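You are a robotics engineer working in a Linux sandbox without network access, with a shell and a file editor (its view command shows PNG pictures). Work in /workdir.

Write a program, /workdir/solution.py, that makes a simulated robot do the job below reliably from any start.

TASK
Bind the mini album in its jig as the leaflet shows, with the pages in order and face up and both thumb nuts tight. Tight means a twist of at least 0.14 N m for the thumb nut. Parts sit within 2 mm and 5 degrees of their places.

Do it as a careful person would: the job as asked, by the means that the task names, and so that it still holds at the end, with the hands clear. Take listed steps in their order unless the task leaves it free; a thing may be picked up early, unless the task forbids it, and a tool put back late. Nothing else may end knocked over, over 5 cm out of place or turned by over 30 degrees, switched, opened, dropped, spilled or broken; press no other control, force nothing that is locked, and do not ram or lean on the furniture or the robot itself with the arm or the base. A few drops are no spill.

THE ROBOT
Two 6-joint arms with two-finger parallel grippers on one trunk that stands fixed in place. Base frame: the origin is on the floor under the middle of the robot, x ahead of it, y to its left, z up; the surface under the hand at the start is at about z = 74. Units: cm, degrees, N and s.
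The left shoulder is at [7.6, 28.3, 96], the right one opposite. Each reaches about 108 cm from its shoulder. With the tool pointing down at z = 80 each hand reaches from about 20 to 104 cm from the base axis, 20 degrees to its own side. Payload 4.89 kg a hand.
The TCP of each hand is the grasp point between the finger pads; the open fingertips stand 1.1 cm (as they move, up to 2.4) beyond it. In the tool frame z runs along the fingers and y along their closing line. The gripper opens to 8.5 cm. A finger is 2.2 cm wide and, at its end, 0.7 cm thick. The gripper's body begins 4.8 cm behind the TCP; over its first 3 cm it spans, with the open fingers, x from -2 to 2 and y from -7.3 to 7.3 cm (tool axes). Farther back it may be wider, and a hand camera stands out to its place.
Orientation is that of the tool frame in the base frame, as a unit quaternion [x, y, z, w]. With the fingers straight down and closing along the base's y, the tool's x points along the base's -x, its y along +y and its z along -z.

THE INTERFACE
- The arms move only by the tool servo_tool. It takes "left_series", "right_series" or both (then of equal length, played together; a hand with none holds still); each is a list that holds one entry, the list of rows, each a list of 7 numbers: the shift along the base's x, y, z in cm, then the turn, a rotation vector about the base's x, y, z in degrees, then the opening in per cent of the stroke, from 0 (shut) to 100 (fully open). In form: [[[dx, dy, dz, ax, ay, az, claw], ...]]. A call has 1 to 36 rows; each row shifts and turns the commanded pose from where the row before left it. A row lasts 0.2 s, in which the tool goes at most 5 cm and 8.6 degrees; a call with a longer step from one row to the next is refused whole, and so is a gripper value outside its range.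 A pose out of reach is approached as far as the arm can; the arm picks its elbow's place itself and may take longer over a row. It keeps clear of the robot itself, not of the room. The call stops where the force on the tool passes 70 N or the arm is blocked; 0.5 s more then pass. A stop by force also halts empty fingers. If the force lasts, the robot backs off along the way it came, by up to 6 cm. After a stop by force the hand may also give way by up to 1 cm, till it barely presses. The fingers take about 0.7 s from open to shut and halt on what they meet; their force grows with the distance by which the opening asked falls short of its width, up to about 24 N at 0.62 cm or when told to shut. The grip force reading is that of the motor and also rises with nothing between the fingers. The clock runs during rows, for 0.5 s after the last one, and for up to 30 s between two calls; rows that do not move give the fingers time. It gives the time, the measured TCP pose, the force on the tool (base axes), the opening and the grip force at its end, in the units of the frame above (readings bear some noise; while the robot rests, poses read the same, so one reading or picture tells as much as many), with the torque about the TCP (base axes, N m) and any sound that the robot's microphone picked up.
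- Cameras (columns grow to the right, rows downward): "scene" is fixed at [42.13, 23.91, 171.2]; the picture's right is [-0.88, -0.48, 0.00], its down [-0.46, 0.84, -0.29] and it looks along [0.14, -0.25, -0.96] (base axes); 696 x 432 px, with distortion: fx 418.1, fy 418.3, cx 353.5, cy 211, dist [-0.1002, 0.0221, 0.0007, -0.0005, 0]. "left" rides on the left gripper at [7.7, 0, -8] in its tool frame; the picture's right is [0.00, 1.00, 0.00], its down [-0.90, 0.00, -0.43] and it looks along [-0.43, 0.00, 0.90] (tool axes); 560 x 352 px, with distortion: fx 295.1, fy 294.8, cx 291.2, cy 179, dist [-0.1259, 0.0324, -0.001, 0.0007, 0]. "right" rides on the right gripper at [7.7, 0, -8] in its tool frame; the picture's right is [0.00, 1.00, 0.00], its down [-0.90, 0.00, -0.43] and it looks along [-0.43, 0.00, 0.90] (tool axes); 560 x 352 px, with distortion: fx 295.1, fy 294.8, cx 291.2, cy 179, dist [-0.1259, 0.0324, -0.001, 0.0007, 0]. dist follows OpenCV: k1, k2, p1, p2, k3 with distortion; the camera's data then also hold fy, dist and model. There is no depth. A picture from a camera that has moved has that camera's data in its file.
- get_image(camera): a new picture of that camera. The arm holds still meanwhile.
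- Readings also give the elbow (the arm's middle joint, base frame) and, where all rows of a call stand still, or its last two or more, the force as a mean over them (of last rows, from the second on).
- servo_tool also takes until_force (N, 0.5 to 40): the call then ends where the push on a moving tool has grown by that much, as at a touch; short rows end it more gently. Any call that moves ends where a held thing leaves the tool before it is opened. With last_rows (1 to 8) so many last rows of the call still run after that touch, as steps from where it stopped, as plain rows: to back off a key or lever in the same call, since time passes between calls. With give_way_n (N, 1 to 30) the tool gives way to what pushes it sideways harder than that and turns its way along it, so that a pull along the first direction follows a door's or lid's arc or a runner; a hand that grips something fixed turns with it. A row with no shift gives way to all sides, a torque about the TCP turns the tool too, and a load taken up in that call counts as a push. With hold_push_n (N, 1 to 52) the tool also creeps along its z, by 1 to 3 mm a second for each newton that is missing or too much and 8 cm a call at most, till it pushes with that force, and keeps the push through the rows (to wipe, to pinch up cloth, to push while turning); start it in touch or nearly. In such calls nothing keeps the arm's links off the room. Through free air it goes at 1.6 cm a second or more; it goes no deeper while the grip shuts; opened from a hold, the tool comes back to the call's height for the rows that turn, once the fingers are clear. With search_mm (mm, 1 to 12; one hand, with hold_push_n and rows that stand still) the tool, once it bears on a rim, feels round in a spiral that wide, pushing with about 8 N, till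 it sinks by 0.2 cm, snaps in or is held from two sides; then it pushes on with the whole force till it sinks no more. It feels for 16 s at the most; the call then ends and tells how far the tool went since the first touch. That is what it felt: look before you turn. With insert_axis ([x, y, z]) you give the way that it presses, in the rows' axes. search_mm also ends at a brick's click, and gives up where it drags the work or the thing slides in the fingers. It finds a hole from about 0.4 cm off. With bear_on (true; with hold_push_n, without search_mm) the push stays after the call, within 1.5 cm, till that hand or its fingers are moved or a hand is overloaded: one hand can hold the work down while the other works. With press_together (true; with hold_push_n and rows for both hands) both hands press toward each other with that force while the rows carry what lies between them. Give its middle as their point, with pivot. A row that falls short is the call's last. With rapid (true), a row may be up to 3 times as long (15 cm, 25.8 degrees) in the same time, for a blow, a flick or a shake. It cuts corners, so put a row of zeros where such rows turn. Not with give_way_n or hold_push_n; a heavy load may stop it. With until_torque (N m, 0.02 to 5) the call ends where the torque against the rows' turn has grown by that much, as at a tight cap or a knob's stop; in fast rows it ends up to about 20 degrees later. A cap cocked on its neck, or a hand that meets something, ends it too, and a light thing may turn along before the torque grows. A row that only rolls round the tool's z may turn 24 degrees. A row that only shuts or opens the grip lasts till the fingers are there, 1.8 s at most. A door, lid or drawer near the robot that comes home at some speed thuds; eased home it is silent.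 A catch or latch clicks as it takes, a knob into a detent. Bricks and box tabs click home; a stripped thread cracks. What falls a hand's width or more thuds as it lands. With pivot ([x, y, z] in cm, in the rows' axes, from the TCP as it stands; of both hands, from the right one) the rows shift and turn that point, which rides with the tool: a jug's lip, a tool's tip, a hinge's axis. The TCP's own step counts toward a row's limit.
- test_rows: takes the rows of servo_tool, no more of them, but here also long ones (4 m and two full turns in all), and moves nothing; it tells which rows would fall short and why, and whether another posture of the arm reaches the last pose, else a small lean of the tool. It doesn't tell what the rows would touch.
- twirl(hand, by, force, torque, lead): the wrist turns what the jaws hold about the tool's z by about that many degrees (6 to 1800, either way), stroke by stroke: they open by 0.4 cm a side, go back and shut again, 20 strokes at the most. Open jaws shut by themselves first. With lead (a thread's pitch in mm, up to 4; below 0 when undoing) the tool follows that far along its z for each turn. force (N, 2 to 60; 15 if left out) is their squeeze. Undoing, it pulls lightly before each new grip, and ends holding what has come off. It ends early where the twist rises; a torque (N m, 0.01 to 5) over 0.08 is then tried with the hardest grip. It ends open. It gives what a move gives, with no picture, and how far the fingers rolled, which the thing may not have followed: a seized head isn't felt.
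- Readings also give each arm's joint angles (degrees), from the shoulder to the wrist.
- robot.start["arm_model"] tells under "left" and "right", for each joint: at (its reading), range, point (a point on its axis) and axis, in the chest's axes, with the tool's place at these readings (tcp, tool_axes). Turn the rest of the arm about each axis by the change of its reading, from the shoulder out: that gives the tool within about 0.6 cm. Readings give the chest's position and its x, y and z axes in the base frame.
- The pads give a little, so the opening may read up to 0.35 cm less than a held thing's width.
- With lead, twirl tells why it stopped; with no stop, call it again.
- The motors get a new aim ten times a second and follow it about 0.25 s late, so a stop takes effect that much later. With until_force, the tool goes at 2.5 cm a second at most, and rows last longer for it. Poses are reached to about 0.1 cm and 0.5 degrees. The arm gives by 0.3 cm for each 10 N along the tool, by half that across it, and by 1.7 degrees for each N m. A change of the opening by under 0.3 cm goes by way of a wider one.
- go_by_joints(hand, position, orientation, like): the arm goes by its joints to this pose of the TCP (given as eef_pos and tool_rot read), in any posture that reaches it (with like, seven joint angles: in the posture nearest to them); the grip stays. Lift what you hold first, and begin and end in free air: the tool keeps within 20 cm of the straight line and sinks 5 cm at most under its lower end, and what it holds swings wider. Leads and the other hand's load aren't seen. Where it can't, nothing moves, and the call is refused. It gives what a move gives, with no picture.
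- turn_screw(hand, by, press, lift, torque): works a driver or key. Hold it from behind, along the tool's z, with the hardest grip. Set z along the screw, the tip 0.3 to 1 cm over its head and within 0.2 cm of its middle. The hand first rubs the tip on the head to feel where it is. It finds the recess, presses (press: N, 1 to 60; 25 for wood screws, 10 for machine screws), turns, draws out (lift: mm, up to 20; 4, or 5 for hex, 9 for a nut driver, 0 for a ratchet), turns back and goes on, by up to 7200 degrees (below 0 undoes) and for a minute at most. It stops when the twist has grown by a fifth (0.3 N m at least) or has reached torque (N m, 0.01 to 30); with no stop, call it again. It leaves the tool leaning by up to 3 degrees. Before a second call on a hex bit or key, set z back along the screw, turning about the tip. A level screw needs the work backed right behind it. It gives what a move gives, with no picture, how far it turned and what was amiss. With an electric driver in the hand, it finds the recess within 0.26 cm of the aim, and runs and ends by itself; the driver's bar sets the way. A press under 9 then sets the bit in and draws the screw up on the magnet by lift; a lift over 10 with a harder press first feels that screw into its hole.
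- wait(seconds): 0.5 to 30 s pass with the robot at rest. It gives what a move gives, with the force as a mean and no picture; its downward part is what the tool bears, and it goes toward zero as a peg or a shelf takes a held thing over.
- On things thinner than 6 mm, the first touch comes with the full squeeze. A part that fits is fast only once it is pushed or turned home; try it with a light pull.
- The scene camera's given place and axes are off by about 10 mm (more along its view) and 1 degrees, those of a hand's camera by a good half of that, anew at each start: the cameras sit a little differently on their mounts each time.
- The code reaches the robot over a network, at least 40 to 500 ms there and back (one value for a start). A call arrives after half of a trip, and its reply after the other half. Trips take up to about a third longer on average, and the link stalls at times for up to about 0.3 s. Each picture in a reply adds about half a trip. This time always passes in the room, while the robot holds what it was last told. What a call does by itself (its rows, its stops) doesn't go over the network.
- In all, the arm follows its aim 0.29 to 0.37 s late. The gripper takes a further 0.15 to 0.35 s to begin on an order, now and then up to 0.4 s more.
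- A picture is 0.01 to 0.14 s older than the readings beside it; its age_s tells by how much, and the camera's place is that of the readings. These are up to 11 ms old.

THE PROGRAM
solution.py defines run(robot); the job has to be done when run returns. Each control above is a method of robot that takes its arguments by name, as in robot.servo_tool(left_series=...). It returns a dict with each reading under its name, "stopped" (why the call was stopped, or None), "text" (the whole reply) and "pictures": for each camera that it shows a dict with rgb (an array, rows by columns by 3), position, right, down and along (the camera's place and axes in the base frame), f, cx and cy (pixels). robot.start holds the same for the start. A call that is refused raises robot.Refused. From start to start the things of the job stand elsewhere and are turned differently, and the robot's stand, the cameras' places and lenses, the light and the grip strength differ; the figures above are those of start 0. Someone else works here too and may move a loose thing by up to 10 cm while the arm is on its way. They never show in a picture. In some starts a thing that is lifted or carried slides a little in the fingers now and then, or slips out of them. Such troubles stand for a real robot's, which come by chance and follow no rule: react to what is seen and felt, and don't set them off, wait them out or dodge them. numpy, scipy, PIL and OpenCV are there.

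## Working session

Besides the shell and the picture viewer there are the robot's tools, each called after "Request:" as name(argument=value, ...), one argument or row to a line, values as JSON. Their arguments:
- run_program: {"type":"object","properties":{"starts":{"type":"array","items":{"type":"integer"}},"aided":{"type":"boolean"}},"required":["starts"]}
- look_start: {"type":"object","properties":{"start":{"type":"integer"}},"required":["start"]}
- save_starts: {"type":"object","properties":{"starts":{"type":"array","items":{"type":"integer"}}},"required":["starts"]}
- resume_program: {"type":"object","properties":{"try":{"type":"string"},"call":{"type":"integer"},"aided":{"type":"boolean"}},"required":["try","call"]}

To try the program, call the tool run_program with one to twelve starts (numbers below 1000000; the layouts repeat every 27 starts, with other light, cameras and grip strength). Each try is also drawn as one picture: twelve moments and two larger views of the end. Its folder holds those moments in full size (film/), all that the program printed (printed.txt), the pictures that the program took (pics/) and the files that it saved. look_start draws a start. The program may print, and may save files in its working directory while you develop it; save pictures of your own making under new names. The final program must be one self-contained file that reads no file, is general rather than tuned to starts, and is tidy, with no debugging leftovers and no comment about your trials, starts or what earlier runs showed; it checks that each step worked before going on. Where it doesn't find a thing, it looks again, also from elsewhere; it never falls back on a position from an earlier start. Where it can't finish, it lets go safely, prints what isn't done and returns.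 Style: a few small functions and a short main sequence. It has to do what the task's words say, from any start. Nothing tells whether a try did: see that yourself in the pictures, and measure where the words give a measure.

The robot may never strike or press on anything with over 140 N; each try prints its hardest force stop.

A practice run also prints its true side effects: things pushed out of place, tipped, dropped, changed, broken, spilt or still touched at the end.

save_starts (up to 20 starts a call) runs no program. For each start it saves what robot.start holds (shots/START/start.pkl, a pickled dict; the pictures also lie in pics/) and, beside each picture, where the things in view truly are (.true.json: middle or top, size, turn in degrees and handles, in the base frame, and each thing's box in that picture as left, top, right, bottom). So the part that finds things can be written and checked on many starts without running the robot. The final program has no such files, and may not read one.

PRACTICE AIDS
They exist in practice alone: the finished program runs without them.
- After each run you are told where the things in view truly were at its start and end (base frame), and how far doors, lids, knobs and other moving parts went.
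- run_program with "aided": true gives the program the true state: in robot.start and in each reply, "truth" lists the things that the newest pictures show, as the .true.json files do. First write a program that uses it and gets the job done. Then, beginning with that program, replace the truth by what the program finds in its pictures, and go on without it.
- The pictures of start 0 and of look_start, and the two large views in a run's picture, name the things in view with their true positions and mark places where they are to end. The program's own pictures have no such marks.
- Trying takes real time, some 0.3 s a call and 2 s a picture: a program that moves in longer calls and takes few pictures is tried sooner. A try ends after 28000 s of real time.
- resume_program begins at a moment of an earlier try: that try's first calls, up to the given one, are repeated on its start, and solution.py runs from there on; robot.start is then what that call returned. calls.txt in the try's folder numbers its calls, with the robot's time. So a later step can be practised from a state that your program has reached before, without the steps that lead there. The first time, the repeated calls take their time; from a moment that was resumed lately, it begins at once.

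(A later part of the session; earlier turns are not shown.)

Request:
run_program(
  starts=[63,64,65,66,67,68,69,70,71,73,74,75],
)

```text
start 63: the program ran to its end; ended at 638 s after 306 calls; force stops 0; side effects: none; picture: runs/056_start63/film.png
truly, at the start (base frame, cm): album page middle [61.8, -25.1, 75.4], turned -88.0 degrees; spacer strip middle [89.5, 28.9, 75.3], turned -92.0 degrees; album page middle [82.2, 29.1, 75.4], turned -92.0 degrees; spacer strip middle [79.3, -24.5, 75.3], turned -88.0 degrees; album page middle [65.4, 29.7, 75.4], turned -92.0 degrees; spacer strip middle [84.6, -24.3, 75.3], turned -88.0 degrees; album page middle [73.8, 29.4, 75.3], turned -92.0 degrees; album cover middle [70.8, -24.8, 75.3], turned -88.0 degrees; thumb nut middle [53.8, 25.6, 74.7], turned -79.0 degrees; thumb nut middle [57.6, -8.8, 74.7], turned 43.0 degrees; ribbed rest middle [76.7, 29.3, 74.6], turned -92.0 degrees; ribbed rest middle [72.8, -24.7, 74.6], turned -88.0 degrees; album back board middle [71.1, 3.0, 76.8], turned -90.0 degrees
truly, at the end (base frame, cm): album page middle [71.2, 3.0, 75.7], turned -90.0 degrees; album page middle [71.2, 3.0, 76.2], turned -89.0 degrees; album page middle [71.2, 3.0, 76.7], turned -90.0 degrees; album cover middle [71.1, 3.0, 77.4], turned -90.0 degrees; thumb nut middle [73.0, 6.8, 78.2], turned -80.0 degrees; thumb nut middle [73.0, -0.8, 78.2], turned -7.0 degrees; ribbed rest middle [72.8, -24.7, 74.6], turned -88.0 degrees; ribbed rest middle [76.7, 29.3, 74.6], turned -92.0 degrees; clock tower middle [61.7, -64.0, 76.0], turned -90.0 degrees; house roof middle [73.7, -60.5, 77.9], turned -90.0 degrees; tower spire middle [60.2, -72.5, 76.5], turned -90.0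 degrees; album back board middle [71.1, 3.0, 76.8], turned -90.0 degrees
The album is bound and both thumb nuts are tight.

start 64: the program ran to its end; ended at 686 s after 338 calls; force stops 0; side effects: none; picture: runs/056_start64/film.png
truly, at the start (base frame, cm): album page middle [72.9, -26.2, 75.4], turned -75.0 degrees; spacer strip middle [94.0, 20.2, 75.3], turned -104.0 degrees; album page middle [86.9, 22.0, 75.4], turned -104.0 degrees; spacer strip middle [89.8, -21.8, 75.3], turned -75.0 degrees; album page middle [70.7, 26.2, 75.4], turned -104.0 degrees; spacer strip middle [95.0, -20.4, 75.3], turned -75.0 degrees; album page middle [78.8, 24.1, 75.3], turned -104.0 degrees; album cover middle [81.6, -23.9, 75.3], turned -75.0 degrees; thumb nut middle [92.9, 7.4, 74.7], turned -83.0 degrees; thumb nut middle [62.5, -0.6, 74.7], turned -16.0 degrees; ribbed rest middle [81.6, 23.4, 74.6], turned -104.0 degrees; ribbed rest middle [83.5, -23.4, 74.6], turned -75.0 degrees; album back board middle [76.1, 3.0, 76.8], turned -90.0 degrees
truly, at the end (base frame, cm): album page middle [76.2, 3.0, 75.7], turned -90.0 degrees; album page middle [76.2, 2.9, 76.2], turned -90.0 degrees; album page middle [76.2, 3.0, 76.7], turned -90.0 degrees; album cover middle [76.1, 3.0, 77.4], turned -90.0 degrees; thumb nut middle [78.0, 6.8, 78.2], turned -82.0 degrees; thumb nut middle [78.0, -0.8, 78.2], turned -66.0 degrees; clock tower middle [66.7, -64.0, 76.0], turned -90.0 degrees; ribbed rest middle [81.6, 23.4, 74.6], turned -104.0 degrees; ribbed rest middle [83.5, -23.4, 74.6], turned -75.0 degrees; house roof middle [78.7, -60.5, 77.9], turned -90.0 degrees; tower spire middle [65.2, -72.5, 76.5], turned -90.0 degrees
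The album is bound and both thumb nuts are tight.

start 65: the program ran to its end; ended at 719 s after 332 calls; force stops 0; side effects: none; picture: runs/056_start65/film.png
truly, at the start (base frame, cm): album page middle [73.9, -31.2, 75.4], turned -77.0 degrees; spacer strip middle [96.5, 20.8, 75.3], turned -90.0 degrees; album page middle [89.2, 20.8, 75.4], turned -90.0 degrees; spacer strip middle [91.0, -27.4, 75.3], turned -77.0 degrees; album page middle [72.4, 20.8, 75.4], turned -90.0 degrees; spacer strip middle [96.2, -26.2, 75.3], turned -77.0 degrees; album page middle [80.8, 20.8, 75.3], turned -90.0 degrees; album cover middle [82.7, -29.2, 75.3], turned -77.0 degrees; thumb nut middle [66.1, -7.1, 74.7], turned -101.0 degrees; thumb nut middle [91.9, 0.0, 74.7], turned 69.0 degrees; ribbed rest middle [84.7, -28.8, 74.6], turned -77.0 degrees; ribbed rest middle [83.7, 20.8, 74.6], turned -90.0 degrees; album back board middle [81.1, -2.0, 76.8], turned -90.0 degrees
truly, at the end (base frame, cm): album page middle [81.2, -2.0, 75.7], turned -90.0 degrees; album page middle [81.2, -2.0, 76.2], turned -89.0 degrees; album page middle [81.2, -2.0, 76.7], turned -90.0 degrees; album page middle [81.2, -2.0, 77.1], turned -89.0 degrees; album cover middle [81.2, -2.0, 77.4], turned -90.0 degrees; thumb nut middle [83.0, -5.8, 78.2], turned -146.0 degrees; thumb nut middle [83.0, 1.8, 78.2], turned 32.0 degrees; ribbed rest middle [84.7, -28.8, 74.6], turned -77.0 degrees; ribbed rest middle [83.7, 20.8, 74.6], turned -90.0 degrees; clock tower middle [71.7, -69.0, 76.0], turned -90.0 degrees
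The album is bound and both thumb nuts are tight.

start 66: the program ran to its end; ended at 661 s after 339 calls; force stops 0; side effects: none; picture: runs/056_start66/film.png
truly, at the start (base frame, cm): album page middle [74.0, -19.1, 75.4], turned -88.0 degrees; spacer strip middle [88.9, 27.2, 75.3], turned -106.0 degrees; album page middle [81.9, 29.3, 75.4], turned -106.0 degrees; spacer strip middle [91.5, -18.4, 75.3], turned -88.0 degrees; album page middle [65.8, 34.0, 75.4], turned -106.0 degrees; spacer strip middle [96.8, -18.2, 75.3], turned -88.0 degrees; album page middle [73.9, 31.6, 75.3], turned -106.0 degrees; album cover middle [83.0, -18.8, 75.3], turned -88.0 degrees; thumb nut middle [89.7, 8.5, 74.7], turned -54.0 degrees; thumb nut middle [64.1, 3.5, 74.7], turned 176.0 degrees; ribbed rest middle [76.7, 30.8, 74.6], turned -106.0 degrees; clock tower middle [66.7, -64.0, 76.0], turned -90.0 degrees
truly, at the end (base frame, cm): album page middle [76.2, 3.0, 75.7], turned -89.0 degrees; album page middle [76.2, 3.0, 76.2], turned -89.0 degrees; album page middle [76.2, 3.0, 76.7], turned -89.0 degrees; album cover middle [76.1, 3.0, 77.4], turned -89.0 degrees; thumb nut middle [78.0, 6.8, 78.2], turned -49.0 degrees; thumb nut middle [78.0, -0.8, 78.2], turned -170.0 degrees; ribbed rest middle [76.7, 30.8, 74.6], turned -106.0 degrees; clock tower middle [66.7, -64.0, 76.0], turned -90.0 degrees; house roof middle [78.7, -60.5, 77.9], turned -90.0 degrees; ribbed rest middle [85.0, -18.7, 74.6], turned -88.0 degrees; tower spire middle [65.2, -72.5, 76.5], turned -90.0 degrees
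The album is bound and both thumb nuts are tight.

start 67: the program ran to its end; ended at 644 s after 331 calls; force stops 0; side effects: none; picture: runs/056_start67/film.png
truly, at the start (base frame, cm): album page middle [66.1, -18.7, 75.4], turned -112.0 degrees; spacer strip middle [88.0, 28.2, 75.3], turned -66.0 degrees; album page middle [81.3, 25.2, 75.4], turned -66.0 degrees; spacer strip middle [82.3, -25.1, 75.3], turned -112.0 degrees; album page middle [65.9, 18.5, 75.4], turned -66.0 degrees; spacer strip middle [87.3, -27.1, 75.3], turned -112.0 degrees; album page middle [73.6, 21.9, 75.3], turned -66.0 degrees; album cover middle [74.4, -22.0, 75.3], turned -112.0 degrees; thumb nut middle [87.7, -0.8, 74.7], turned -33.0 degrees; thumb nut middle [90.9, 6.2, 74.7], turned 141.0 degrees; ribbed rest middle [76.3, -22.7, 74.6], turned -112.0 degrees; album back board middle [76.1, -2.0, 76.8], turned -90.0 degrees; ribbed rest middle [76.3, 23.0, 74.6], turned -66.0 degrees
truly, at the end (base frame, cm): album page middle [76.3, -2.0, 76.0], turned -89.0 degrees; album page middle [76.4, -2.0, 76.5], turned -89.0 degrees; album page middle [76.3, -2.0, 77.0], turned -89.0 degrees; album cover middle [76.2, -1.9, 77.7], turned -89.0 degrees; thumb nut middle [87.7, -0.8, 74.7], turned -33.0 degrees; thumb nut middle [78.0, 2.0, 78.8], turned 12.0 degrees; ribbed rest middle [76.3, 23.0, 74.6], turned -66.0 degrees; ribbed rest middle [76.3, -22.7, 74.6], turned -112.0 degrees; clock tower middle [66.7, -69.0, 76.0], turned -90.0 degrees; house roof middle [78.7, -65.5, 77.9], turned -90.0 degrees
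Stopped because the album does not lie flat in its jig. Not done: thumb nut, thumb nut.

start 68: the program ran to its end; ended at 697 s after 373 calls; force stops 0; side effects: none; picture: runs/056_start68/film.png
truly, at the start (base frame, cm): album page middle [70.0, -18.0, 75.4], turned -95.0 degrees; spacer strip middle [97.6, 32.3, 75.3], turned -81.0 degrees; album page middle [90.4, 31.1, 75.4], turned -81.0 degrees; spacer strip middle [87.4, -19.6, 75.3], turned -95.0 degrees; album page middle [73.8, 28.4, 75.4], turned -81.0 degrees; spacer strip middle [92.7, -20.1, 75.3], turned -95.0 degrees; album page middle [82.1, 29.8, 75.3], turned -81.0 degrees; album cover middle [79.0, -18.8, 75.3], turned -95.0 degrees; thumb nut middle [99.6, 7.1, 74.7], turned -111.0 degrees; thumb nut middle [62.3, -3.2, 74.7], turned -19.0 degrees; ribbed rest middle [81.0, -19.0, 74.6], turned -95.0 degrees; ribbed rest middle [84.9, 30.2, 74.6], turned -81.0 degrees; album back board middle [81.1, 3.0, 76.8], turned -90.0 degrees
truly, at the end (base frame, cm): album page middle [81.2, 3.0, 75.7], turned -90.0 degrees; album page middle [81.2, 3.0, 76.2], turned -89.0 degrees; album page middle [81.2, 3.0, 76.7], turned -89.0 degrees; album cover middle [81.1, 3.0, 77.4], turned -90.0 degrees; thumb nut middle [83.0, 6.8, 78.2], turned -116.0 degrees; thumb nut middle [83.0, -0.8, 78.2], turned -72.0 degrees; clock tower middle [71.7, -64.0, 76.0], turned -90.0 degrees; ribbed rest middle [84.9, 30.2, 74.6], turned -81.0 degrees; ribbed rest middle [81.0, -19.0, 74.6], turned -95.0 degrees; house roof middle [83.7, -60.5, 77.9], turned -90.0 degrees
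The album is bound and both thumb nuts are tight.

start 69: the program ran to its end; ended at 634 s after 327 calls; force stops 0; side effects: none; picture: runs/056_start69/film.png
truly, at the start (base frame, cm): album page middle [74.2, -33.6, 75.4], turned -64.0 degrees; spacer strip middle [103.2, 24.6, 75.3], turned -94.0 degrees; album page middle [95.9, 25.1, 75.4], turned -94.0 degrees; spacer strip middle [90.0, -26.1, 75.3], turned -64.0 degrees; album page middle [79.1, 26.4, 75.4], turned -94.0 degrees; spacer strip middle [94.7, -23.8, 75.3], turned -64.0 degrees; album page middle [87.5, 25.8, 75.3], turned -94.0 degrees; album cover middle [82.3, -29.7, 75.3], turned -64.0 degrees; thumb nut middle [79.8, 10.8, 74.7], turned -28.0 degrees; thumb nut middle [68.2, -2.4, 74.7], turned 89.0 degrees; ribbed rest middle [90.4, 25.5, 74.6], turned -94.0 degrees; album back board middle [86.1, -2.0, 76.8], turned -90.0 degrees
truly, at the end (base frame, cm): album page middle [86.2, -2.0, 75.7], turned -89.0 degrees; album page middle [86.2, -2.0, 76.2], turned -90.0 degrees; album page middle [86.2, -2.0, 76.7], turned -89.0 degrees; album cover middle [86.2, -2.0, 77.4], turned -90.0 degrees; thumb nut middle [88.0, 1.8, 78.2], turned -20.0 degrees; thumb nut middle [88.0, -5.8, 78.2], turned 39.0 degrees; ribbed rest middle [84.1, -28.9, 74.6], turned -64.0 degrees
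The album is bound and both thumb nuts are tight.

start 70: the program ran to its end; ended at 730 s after 361 calls; force stops 0; side effects: none; picture: runs/056_start70/film.png
truly, at the start (base frame, cm): album page middle [72.8, -21.7, 75.4], turned -109.0 degrees; spacer strip middle [103.8, 28.5, 75.3], turned -82.0 degrees; album page middle [96.5, 27.4, 75.4], turned -82.0 degrees; spacer strip middle [89.3, -27.5, 75.3], turned -109.0 degrees; album page middle [79.9, 25.0, 75.4], turned -82.0 degrees; spacer strip middle [94.3, -29.3, 75.3], turned -109.0 degrees; album page middle [88.2, 26.2, 75.3], turned -82.0 degrees; album cover middle [81.3, -24.7, 75.3], turned -109.0 degrees; thumb nut middle [73.4, -5.7, 74.7], turned 146.0 degrees; thumb nut middle [95.7, 6.0, 74.7], turned 44.0 degrees; ribbed rest middle [83.2, -25.3, 74.6], turned -109.0 degrees; album back board middle [86.1, 3.0, 76.8], turned -90.0 degrees
truly, at the end (base frame, cm): album page middle [86.2, 3.0, 75.7], turned -91.0 degrees; album page middle [86.2, 2.9, 76.2], turned -90.0 degrees; album page middle [86.2, 3.0, 76.7], turned -90.0 degrees; album cover middle [86.1, 3.0, 77.4], turned -90.0 degrees; thumb nut middle [88.0, -0.9, 78.2], turned 97.0 degrees; thumb nut middle [88.0, 6.7, 78.2], turned 48.0 degrees; ribbed rest middle [83.2, -25.3, 74.6], turned -109.0 degrees; clock tower middle [76.7, -64.0, 76.0], turned -90.0 degrees
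The album is bound and both thumb nuts are tight.

start 71: the program ran to its end; ended at 952 s after 518 calls; force stops 0; side effects: none; picture: runs/056_start71/film.png
truly, at the start (base frame, cm): album page middle [70.3, -21.6, 75.4], turned -114.0 degrees; spacer strip middle [87.3, 29.2, 75.3], turned -76.0 degrees; album page middle [80.3, 27.4, 75.4], turned -76.0 degrees; spacer strip middle [86.3, -28.7, 75.3], turned -114.0 degrees; album page middle [64.0, 23.2, 75.4], turned -76.0 degrees; spacer strip middle [91.1, -30.9, 75.3], turned -114.0 degrees; album page middle [72.1, 25.3, 75.3], turned -76.0 degrees; album cover middle [78.5, -25.3, 75.3], turned -114.0 degrees; thumb nut middle [90.1, 1.0, 74.7], turned 47.0 degrees; thumb nut middle [58.0, -20.0, 74.7], turned -45.0 degrees; ribbed rest middle [80.3, -26.1, 74.6], turned -114.0 degrees; ribbed rest middle [74.9, 26.0, 74.6], turned -76.0 degrees; album back board middle [76.1, -2.0, 76.8], turned -90.0 degrees
truly, at the end (base frame, cm): album page middle [76.2, -2.0, 75.7], turned -89.0 degrees; spacer strip middle [78.0, -2.0, 76.4], turned -89.0 degrees; album page middle [76.2, -2.1, 76.2], turned -90.0 degrees; spacer strip middle [78.0, -2.0, 76.8], turned -90.0 degrees; album page middle [76.2, -2.0, 76.7], turned -90.0 degrees; spacer strip middle [78.0, -2.0, 75.9], turned -90.0 degrees; album cover middle [76.2, -2.0, 77.4], turned -90.0 degrees; thumb nut middle [78.0, 1.8, 78.2], turned 62.0 degrees; thumb nut middle [78.0, -5.8, 78.6], turned -160.0 degrees; ribbed rest middle [74.9, 26.0, 74.6], turned -76.0 degrees; ribbed rest middle [80.3, -26.1, 74.6], turned -114.0 degrees; clock tower middle [66.7, -69.0, 76.0], turned -90.0 degrees; house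 roof middle [78.7, -65.5, 77.9], turned -90.0 degrees
Stopped because the album does not lie flat in its jig. Not done: thumb nut.

start 73: the program ran to its end; ended at 576 s after 305 calls; force stops 0; side effects: none; picture: runs/056_start73/film.png
truly, at the start (base frame, cm): album page middle [70.4, -30.7, 75.4], turned -78.0 degrees; spacer strip middle [93.3, 19.7, 75.3], turned -110.0 degrees; album page middle [86.4, 22.1, 75.4], turned -110.0 degrees; spacer strip middle [87.5, -27.1, 75.3], turned -78.0 degrees; album page middle [70.6, 27.9, 75.4], turned -110.0 degrees; spacer strip middle [92.7, -26.0, 75.3], turned -78.0 degrees; album page middle [78.5, 25.0, 75.3], turned -110.0 degrees; album cover middle [79.2, -28.8, 75.3], turned -78.0 degrees; thumb nut middle [82.1, -14.8, 74.7], turned -51.0 degrees; thumb nut middle [68.4, -13.9, 74.7], turned 69.0 degrees; ribbed rest middle [81.2, 24.0, 74.6], turned -110.0 degrees; ribbed rest middle [81.1, -28.4, 74.6], turned -78.0 degrees; album back board middle [81.1, -2.0, 76.8], turned -90.0 degrees
truly, at the end (base frame, cm): album page middle [81.2, -2.1, 75.7], turned -90.0 degrees; album page middle [81.2, -2.0, 76.2], turned -90.0 degrees; album page middle [81.2, -2.0, 76.7], turned -90.0 degrees; album page middle [81.2, -2.1, 77.1], turned -90.0 degrees; album cover middle [81.1, -2.1, 77.4], turned -90.0 degrees; thumb nut middle [83.0, 1.8, 78.2], turned -91.0 degrees; thumb nut middle [83.0, -5.8, 78.2], turned 25.0 degrees; ribbed rest middle [81.1, -28.4, 74.6], turned -78.0 degrees; ribbed rest middle [81.2, 24.0, 74.6], turned -110.0 degrees; clock tower middle [71.7, -69.0, 76.0], turned -90.0 degrees
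The album is bound and both thumb nuts are tight.

start 74: the program ran to its end; ended at 723 s after 383 calls; force stops 0; side effects: none; picture: runs/056_start74/film.png
truly, at the start (base frame, cm): album page middle [63.4, -20.9, 75.4], turned -90.0 degrees; spacer strip middle [89.0, 18.1, 75.3], turned -106.0 degrees; album page middle [82.0, 20.1, 75.4], turned -106.0 degrees; spacer strip middle [80.9, -21.0, 75.3], turned -90.0 degrees; album page middle [65.8, 24.7, 75.4], turned -106.0 degrees; spacer strip middle [86.2, -21.0, 75.3], turned -90.0 degrees; album page middle [73.9, 22.4, 75.3], turned -106.0 degrees; album cover middle [72.4, -21.0, 75.3], turned -90.0 degrees; thumb nut middle [89.4, 6.2, 74.7], turned 152.0 degrees; thumb nut middle [60.6, 4.3, 74.7], turned 35.0 degrees; ribbed rest middle [74.4, -21.0, 74.6], turned -90.0 degrees; album back board middle [71.1, 3.0, 76.8], turned -90.0 degrees; ribbed rest middle [76.7, 21.6, 74.6], turned -106.0 degrees
truly, at the end (base frame, cm): album page middle [71.2, 3.0, 75.7], turned -89.0 degrees; album page middle [71.2, 3.0, 76.2], turned -90.0 degrees; album page middle [71.2, 3.0, 76.7], turned -90.0 degrees; album cover middle [71.1, 3.0, 77.4], turned -90.0 degrees; thumb nut middle [73.0, -0.8, 78.2], turned 152.0 degrees; thumb nut middle [73.0, 6.8, 78.2], turned -109.0 degrees; ribbed rest middle [74.4, -21.0, 74.6], turned -90.0 degrees; ribbed rest middle [76.7, 21.6, 74.6], turned -106.0 degrees; clock tower middle [61.7, -64.0, 76.0], turned -90.0 degrees; house roof middle [73.7, -60.5, 77.9], turned -90.0 degrees; tower spire middle [60.2, -72.5, 76.5], turned -90.0 degrees; album back board middle [71.1, 3.0, 76.8], turned -90.0 degrees
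The album is bound and both thumb nuts are tight.

start 75: the program ran to its end; ended at 686 s after 353 calls; force stops 0; side effects: none; picture: runs/056_start75/film.png
truly, at the start (base frame, cm): album page middle [61.1, -26.7, 75.4], turned -96.0 degrees; spacer strip middle [89.7, 27.8, 75.3], turned -74.0 degrees; album page middle [82.7, 25.9, 75.4], turned -74.0 degrees; spacer strip middle [78.5, -28.4, 75.3], turned -96.0 degrees; album page middle [66.5, 21.3, 75.4], turned -74.0 degrees; spacer strip middle [83.8, -28.9, 75.3], turned -96.0 degrees; album page middle [74.6, 23.6, 75.3], turned -74.0 degrees; album cover middle [70.0, -27.6, 75.3], turned -96.0 degrees; thumb nut middle [92.0, -5.4, 74.7], turned 98.0 degrees; thumb nut middle [88.8, 5.6, 74.7], turned -54.0 degrees; ribbed rest middle [72.0, -27.8, 74.6], turned -96.0 degrees; album back board middle [76.1, -2.0, 76.8], turned -90.0 degrees; ribbed rest middle [77.4, 24.4, 74.6], turned -74.0 degrees
truly, at the end (base frame, cm): album page middle [76.3, -2.0, 75.7], turned -90.0 degrees; album page middle [76.2, -2.0, 76.2], turned -90.0 degrees; album page middle [76.2, -1.9, 76.7], turned -90.0 degrees; album cover middle [76.1, -2.0, 77.4], turned -90.0 degrees; thumb nut middle [78.0, -5.8, 78.2], turned 52.0 degrees; thumb nut middle [78.0, 1.8, 78.2], turned -50.0 degrees; ribbed rest middle [72.0, -27.8, 74.6], turned -96.0 degrees; ribbed rest middle [77.4, 24.4, 74.6], turned -74.0 degrees; clock tower middle [66.7, -69.0, 76.0], turned -90.0 degrees; house roof middle [78.7, -65.5, 77.9], turned -90.0 degrees
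The album is bound and both thumb nuts are tight.
```

```bash
cd /workdir; python3 t13.py 056; for r in runs/056_*; do echo "== $r"; grep -E "TROUBLE|x reseat|x nudge|x swept|^stack|^laid|lying" $r/notes.txt | cut -c1-75; done; grep -h "x fine cover" runs/056_*/notes.txt | cut -c13- | tr '\n' ' '
```

```text
94
0 0.05 40 [33  7  0  0  0  0]
0.05 0.1 46 [40  6  0  0  0  0]
0.1 0.15 7 [6 1 0 0 0 0]
0.15 0.2 1 [1 0 0 0 0 0]
0.2 0.3 0 [0 0 0 0 0 0]
0.3 9 0 [0 0 0 0 0 0]
== runs/056_start63
== runs/056_start64
stack [-0.03 -0.    0.29] [ 5.35  0.03 -0.18] 0.88 0.92
laid [87.96  7.09 76.73] F [-0.5  0.9  0.7] w 2.14 stopped in row 6 (left h
== runs/056_start65
laid [ 78.76 -15.84  76.89] F [-0.2 -0.2  0.8] w 2.17 stopped in row 6 (lef
== runs/056_start66
== runs/056_start67
laid [86.    6.17 76.95] F [ 0.  -0.2 -0.3] w 2.22 stopped in row 6 (left h
x nudge [76.24 -8.88 78.82] F [ 0.6 -0.6 -0.9] w 0.0 stopped in row 19 (lef
x nudge [75.97 -8.89 78.69] F [ 0.4 -0.5  0.3] w 0.01 stopped in row 20 (le
x nudge [75.96 -8.88 78.64] F [ 0.3 -0.3  0.3] w 0.0 stopped in row 20 (lef
x nudge [76.13 -8.84 78.56] F [-1.  -1.   0.4] w 0.0 stopped in row 18 (lef
== runs/056_start68
laid [90.34 15.45 76.95] F [-1.   0.4  0.8] w 2.21 stopped in row 6 (left h
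== runs/056_start69
stack [-0.04  0.03  0.3 ] [6.83 0.1  0.32] 0.9 0.95
== runs/056_start70
TROUBLE the grip on the pink page failed
stack [ 0.23  0.47 -0.76] [-50.6   -1.93  -2.09] 0.0 -0.17
stack [-0.07 -0.02  0.28] [ 2.08 -1.32 -0.17] 0.9 0.93
laid [75.68  7.14 76.73] F [ 0.6  0.1 -0.1] w 2.15 stopped in row 7 (left h
== runs/056_start71
TROUBLE the blue page did not reach the posts: stopped in row 11 (left hand
stack [-0.26  0.58  1.35] [30.01 -0.09 -1.14] 0.96 0.93
stack [-0.07 -0.33  0.97] [26.37  0.13 -0.27] 0.94 0.95
laid [85.88  4.09 76.75] F [ 0.  -0.3  0.4] w 2.19 stopped in row 6 (left h
x nudge [72.41 -2.02 78.69] F [-1.7  0.6  1. ] w 0.0 stopped in row 22 (lef
x nudge [79.67 -2.12 78.58] F [0.2 0.7 0.7] w 0.01 stopped in row 21 (right
x nudge [71.71 -2.02 78.46] F [ 0.3 -0.4  0.7] w 0.02 stopped in row 11 (ri
x nudge [72.   -2.12 78.48] F [-0.3 -0.2  0.6] w 0.0 stopped in row 18 (rig
x nudge [72.39 -1.86 78.69] F [-0.4 -0.6 -0.4] w 0.0 stopped in row 21 (rig
== runs/056_start73
stack [0.01 0.01 0.1 ] [ 1.05 -0.22  0.26] 0.96 0.93
== runs/056_start74
== runs/056_start75
laid [87.95 -6.15 76.74] F [0.7 0.6 0.4] w 2.19 stopped in row 7 (right han
 [0.03 0.08] 0.87  [0.08 0.08] 0.92  [0.05 0.08] 0.87  [0.06 0.04] 0.9  [0.04 0.11] 0.94  [0.04 0.05] 0.88  [0.05 0.04] 0.83  [0.06 0.09] 0.85  [0.05 0.07] 0.92  [0.08 0.11] 0.83  [0.03 0.02] 0.92  [0.09 0.05] 0.9 
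```

```bash
cd /workdir && for s in 67 71; do echo == $s; awk '/MARK.*add cover/,0' runs/056_start$s/notes.txt | grep -vE "^(above|lean|hole|gap)" | cut -c1-88 | awk '!/^stroke [1-6]/'; done; ls runs/056_start67/pics | grep png | tail -9;  ls runs/056_start71/pics | grep png | tail -14
```

```text
== 67
MARK 196 add cover t=381 cpu=17
look cover [74.48 -21.98 75.52 | -111.5 t0.0] 0.95 0.91
grip [ 74.46 -21.99  76.74] F [-0.21  0.    0.2 ] w 5.8 
carried [75.89 -2.04 81.34] F [ 0.  -1.6  0.4] w 5.8 
held [ 0.09 -0.05  0.03] [-0.21  0.43  0.08] 0.96 [0.08 0.04 1.19] 5.8
work_down 0.13 [76.16 -1.91 78.94] F [0.2 0.  0.7] w 5.8 stopped in row 6 (right hand): 
x bed [76.17 -1.92 78.94] F [0.1 0.1 1.2] w 5.8 stopped in row 3 (right hand): the force
x bedded [76.2  -2.07 78.82] F [-3.3 -0.1 -0.5] w 5.8 
scan 0.1 0.85
x fine cover [0.04 0.11] 0.94
MARK 216 fasten 0 t=422 cpu=18
look thumb nut [90.87 6.11 75.24 | -0.0 t0.0] 0.96 0.96
grip [90.79  5.99 76.97] F [0.11 0.02 0.08] w 2.22 
laid [86.    6.17 76.95] F [ 0.  -0.2 -0.3] w 2.22 stopped in row 6 (left hand): the for
look thumb nut [86.11 6.08 75.09 | -0.0 t0.0] 0.96 0.95
grip [86.12  6.11 76.75] F [-0.11 -0.03  0.23] w 2.16 
carried [78.02  1.72 82.38] F [-0.5 -0.9  0.3] w 2.16 
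touch 0.21 [77.95  1.71 81.37] F [-1.1 -1.1  0.4] w 2.16 stopped in row 3 (left hand): t
touch 0.05 [78.15  1.85 81.21] F [-1.  -1.4 -1.7] w 2.16 stopped in row 4 (left hand): t
touch 0.20 [77.82  1.84 81.36] F [-0.3 -0.2 -1. ] w 2.16 stopped in row 4 (left hand): t
touch 0.38 [77.94  1.93 81.54] F [ 0.1  0.6 -0.1] w 2.16 stopped in row 3 (left hand): t
touch 0.41 [77.93  1.65 81.57] F [ 0.4  4.3 -0.3] w 2.16 stopped in row 3 (left hand): t
touch 0.38 [78.4   1.79 81.54] F [-0.1  0.4  1.6] w 2.16 stopped in row 3 (left hand): t
touch 0.35 [77.53  1.88 81.51] F [ 0.4 -0.3 -0.2] w 2.16 stopped in row 3 (left hand): t
touch 0.16 [78.24  1.73 81.32] F [ 0.1 -1.  -1.7] w 2.16 stopped in row 4 (left hand): t
sunk -0.12 [78.3   1.75 81.04] F [0.  0.5 1.2] w 2.16 
album [0.24 0.15 0.4 ] [-0.68 -2.34  2.24]
x nudge [76.24 -8.88 78.82] F [ 0.6 -0.6 -0.9] w 0.0 stopped in row 19 (left hand): the 
album [-0.12  0.19  0.35] [-0.   -2.63  1.42]
x nudge [75.97 -8.89 78.69] F [ 0.4 -0.5  0.3] w 0.01 stopped in row 20 (left hand): the
album [-0.12  0.17  0.37] [-0.14 -2.47  1.28]
x nudge [75.96 -8.88 78.64] F [ 0.3 -0.3  0.3] w 0.0 stopped in row 20 (left hand): the 
album [-0.14  0.17  0.36] [-0.17 -2.57  1.05]
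x nudge [76.13 -8.84 78.56] F [-1.  -1.   0.4] w 0.0 stopped in row 18 (left hand): the 
== 71
MARK 217 add cover t=406 cpu=22
look cover [78.53 -25.25 75.42 | -114.0 t0.0] 1.0 0.92
grip [ 78.57 -25.12  76.7 ] F [-0.18  0.01  0.27] w 5.77 
carried [76.15 -1.76 81.13] F [-0.1  0.2 -0.6] w 5.77 
held [ 0.02  0.   -0.  ] [ 0.3   0.35 -0.01] 0.8 [ 0.15 -0.02  1.28] 5.77
work_down 0.18 [76.07 -1.82 78.98] F [ 0.8  0.2 -0.6] w 5.77 
x bed [76.08 -1.8  78.75] F [ 0.3 -0.2  0.9] w 5.77 stopped in row 3 (right hand): the f
x bedded [76.1  -1.83 78.74] F [ 1.2 -0.2  2.5] w 5.77 
scan 0.05 0.85
x fine cover [0.05 0.07] 0.92
MARK 240 fasten 0 t=448 cpu=23
look thumb nut [90.10 0.98 75.34 | -0.0 t0.0] 0.88 0.97
grip [90.17  1.14 76.74] F [-0.01 -0.14  0.12] w 2.19 
laid [85.88  4.09 76.75] F [ 0.  -0.3  0.4] w 2.19 stopped in row 6 (left hand): the for
look thumb nut [85.93 4.08 75.21 | -0.0 t0.0] 0.92 0.99
grip [85.9   4.16 76.66] F [ 0.17 -0.21  0.07] w 2.16 
carried [78.09  1.94 82.17] F [ 0.6  0.7 -0.1] w 2.16 
touch -0.22 [77.91  1.8  80.94] F [ 0.4  0.7 -1.1] w 2.16 stopped in row 6 (left hand): 
touch -0.04 [78.07  1.77 81.12] F [-0.3  0.3  0.6] w 2.16 stopped in row 5 (left hand): 
touch -0.11 [77.87  1.78 81.05] F [ 2.4  0.1 -1.1] w 2.16 stopped in row 5 (left hand): 
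touch -0.01 [78.    1.84 81.15] F [0.5 1.  0.1] w 2.16 stopped in row 5 (left hand): the
touch -0.02 [77.95  1.72 81.14] F [0.8 0.2 0. ] w 2.16 stopped in row 4 (left hand): the
touch -0.01 [78.45  1.74 81.15] F [ 0.8 -0.5  0.2] w 2.16 stopped in row 4 (left hand): 
touch -0.42 [77.6   1.78 80.74] F [0.5 0.4 0.5] w 2.16 stopped in row 6 (left hand): the
sunk -0.55 [77.56  1.75 80.61] F [0.6 1.4 2.7] w 2.21 
album [ 0.07 -0.48  0.33] [-6.21 -0.79  2.68]
x nudge [72.41 -2.02 78.69] F [-1.7  0.6  1. ] w 0.0 stopped in row 22 (left hand): the 
album [ 0.02  0.09 -0.01] [-0.17  0.08 -0.23]
nut [0.02 0.01 0.4 ] [-0.  0. -0.] 0.92 [0.98] [0.87 1.   0.77]
stroke 0 yaw -158 T [0.0, 0.03, 0.02] t 594 [78.07  1.74 80.24] F [-0.1  2.1  0.1] w 2.1
stroke 7 yaw -20 T [-0.05, 0.02, -0.03] t 648 [78.    1.76 80.16] F [-0.8  0.3  1.7] w 2
twist -12 0.12 1 g 40.7 [77.96  1.76 80.2 ] F [ 3.1 -0.3  0.4] w 2.18 
twist -24 -0.10 0 g 40.7 [78.    1.78 80.17] F [0.  0.4 0.3] w 2.18 stopped in row 4 (le
album [ 0.06  0.06 -0.  ] [-0.39 -0.24  0.4 ]
nut [ 0.   -0.03 -0.07] [ 0. -0.  0.] 0.96 [1.] [1.   0.76 0.57]
MARK 350 fasten 1 t=660 cpu=24
look thumb nut [58.02 -20.06 75.27 | -0.0 t0.0] 0.92 0.9
grip [ 58.11 -20.01  76.49] F [ 0.2  -0.05 -0.08] w 2.14 
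carried [78.   -5.74 82.3 ] F [-0.2  0.1 -0.3] w 2.14 
touch -0.22 [78.12 -5.79 80.88] F [-1.8 -0.2  0.4] w 2.14 stopped in row 4 (right hand):
touch -0.14 [78.38 -5.79 80.96] F [ 0.5 -0.8  0.2] w 2.14 stopped in row 5 (right hand):
touch -0.13 [77.87 -5.81 80.97] F [-0.3 -0.4 -1.6] w 2.14 stopped in row 5 (right hand):
touch 0.25 [78.07 -5.74 81.35] F [-0.2  0.1 -2.3] w 2.14 stopped in row 3 (right hand): 
touch 0.36 [78.14 -5.94 81.46] F [ 0.3  0.2 -1. ] w 2.14 stopped in row 3 (right hand): 
touch 0.36 [78.5  -5.78 81.46] F [-0.3  0.1 -1.8] w 2.14 stopped in row 2 (right hand): 
touch 0.27 [77.77 -5.78 81.37] F [-0.5  0.  -1.4] w 2.14 stopped in row 3 (right hand): 
touch 0.17 [78.07 -5.79 81.27] F [-0.4 -0.1 -1.7] w 2.14 stopped in row 4 (right hand): 
sunk 0.08 [78.01 -5.67 81.18] F [-0.2  0.4 -0.3] w 2.14 
album [-0.08  0.2   0.13] [-1.17  2.9   0.97]
nut [-0.09  0.03  0.77] [-0.  0. -0.] 0.5 [0.95] [0.74 0.88 0.89]
stroke 0 yaw -55 T [0.11, 0.0, 0.01] t 829 [78.17 -5.77 80.23] F [ 0.1 -0.7 -1. ] w 2.16
twist -12 0.05 1 g 40.8 [78.06 -5.73 80.3 ] F [ 1.  -0.7 -0.1] w 2.17 
twist -24 0.03 1 g 41.1 [78.12 -5.71 80.3 ] F [ 1.2 -1.2  2.4] w 2.17 
twist -36 0.03 1 g 40.3 [78.12 -5.75 80.34] F [0.8 0.3 1.7] w 2.17 
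twist -48 0.05 1 g 40.9 [78.16 -5.68 80.31] F [-0.7 -2.2  3.3] w 2.17 
twist -60 0.04 1 g 40.9 [78.15 -5.73 80.36] F [ 0.4 -1.2  2.9] w 2.17 
twist -72 0.02 1 g 40.6 [78.17 -5.76 80.33] F [1.7 0.  2.4] w 2.17 
twist -84 -0.04 1 g 40.8 [78.08 -5.77 80.36] F [1.4 1.3 2.5] w 2.17 
twist -96 0.04 1 g 41.4 [78.09 -5.76 80.37] F [ 0.8 -0.8  5. ] w 2.17 
twist -108 0.06 1 g 40.3 [78.08 -5.74 80.39] F [0.7 0.4 2.8] w 2.17 
twist -120 0.00 1 g 41.0 [78.11 -5.75 80.38] F [-2.  -0.8  4.2] w 2.17 
album [-0.11  0.14  0.2 ] [ 6.25 -1.14 -3.13]
nut [0.09 0.02 0.75] [-0. -0.  0.] 0.62 [0.95] [0.7  0.83 0.93]
stroke 0 yaw -46 T [0.04, 0.01, 0.01] t 868 [78.05 -5.83 80.25] F [-0.4  0.9  0.7] w 2.1
twist -12 -0.05 1 g 40.8 [78.   -5.82 80.28] F [0.7 0.7 1.9] w 2.13 
twist -24 0.05 1 g 40.8 [78.08 -5.88 80.27] F [ 0.9 -0.2 -0.8] w 2.13 
twist -36 0.05 1 g 40.4 [78.18 -5.86 80.31] F [1.  0.4 1.8] w 2.13 
twist -48 0.04 1 g 40.6 [78.13 -5.86 80.3 ] F [ 0.2 -0.7  1.8] w 2.13 
twist -60 0.08 1 g 40.8 [78.08 -5.87 80.38] F [0.6 0.2 2.6] w 2.13 
twist -72 0.08 1 g 40.9 [78.05 -5.82 80.47] F [-0.2 -1.1  3.4] w 2.13 
twist -84 0.01 1 g 41.2 [78.09 -5.78 80.45] F [0.3 2.4 2.7] w 2.13 
twist -96 0.04 1 g 40.6 [78.06 -5.76 80.5 ] F [1.2 0.9 2.9] w 2.13 
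twist -108 0.00 1 g 41.3 [78.06 -5.73 80.48] F [1.2 3.4 3.7] w 2.13 
twist -120 0.02 1 g 40.6 [78.11 -5.71 80.42] F [1.4 4.3 4.6] w 2.13 
album [-0.12  0.25  0.23] [ 5.3   0.56 -3.5 ]
x nudge [79.67 -2.12 78.58] F [0.2 0.7 0.7] w 0.01 stopped in row 21 (right hand): the f
album [-0.09 -0.52  0.27] [-7.1   1.2  -4.78]
x nudge [71.71 -2.02 78.46] F [ 0.3 -0.4  0.7] w 0.02 stopped in row 11 (right hand): th
album [-0.08 -0.06  0.32] [-5.98  0.7  -3.86]
x nudge [72.   -2.12 78.48] F [-0.3 -0.2  0.6] w 0.0 stopped in row 18 (right hand): the
album [-0.03  0.06  0.31] [-5.89  0.34 -2.39]
x nudge [72.39 -1.86 78.69] F [-0.4 -0.6 -0.4] w 0.0 stopped in row 21 (right hand): the
255_right.png
258_left.png
260_left.png
273_left.png
275_left.png
351_left.png
358_left.png
365_left.png
371_left.png
415_left.png
418_right.png
421_left.png
424_right.png
428_left.png
431_right.png
433_right.png
435_right.png
499_right.png
525_right.png
548_right.png
554_right.png
560_right.png
567_right.png
```

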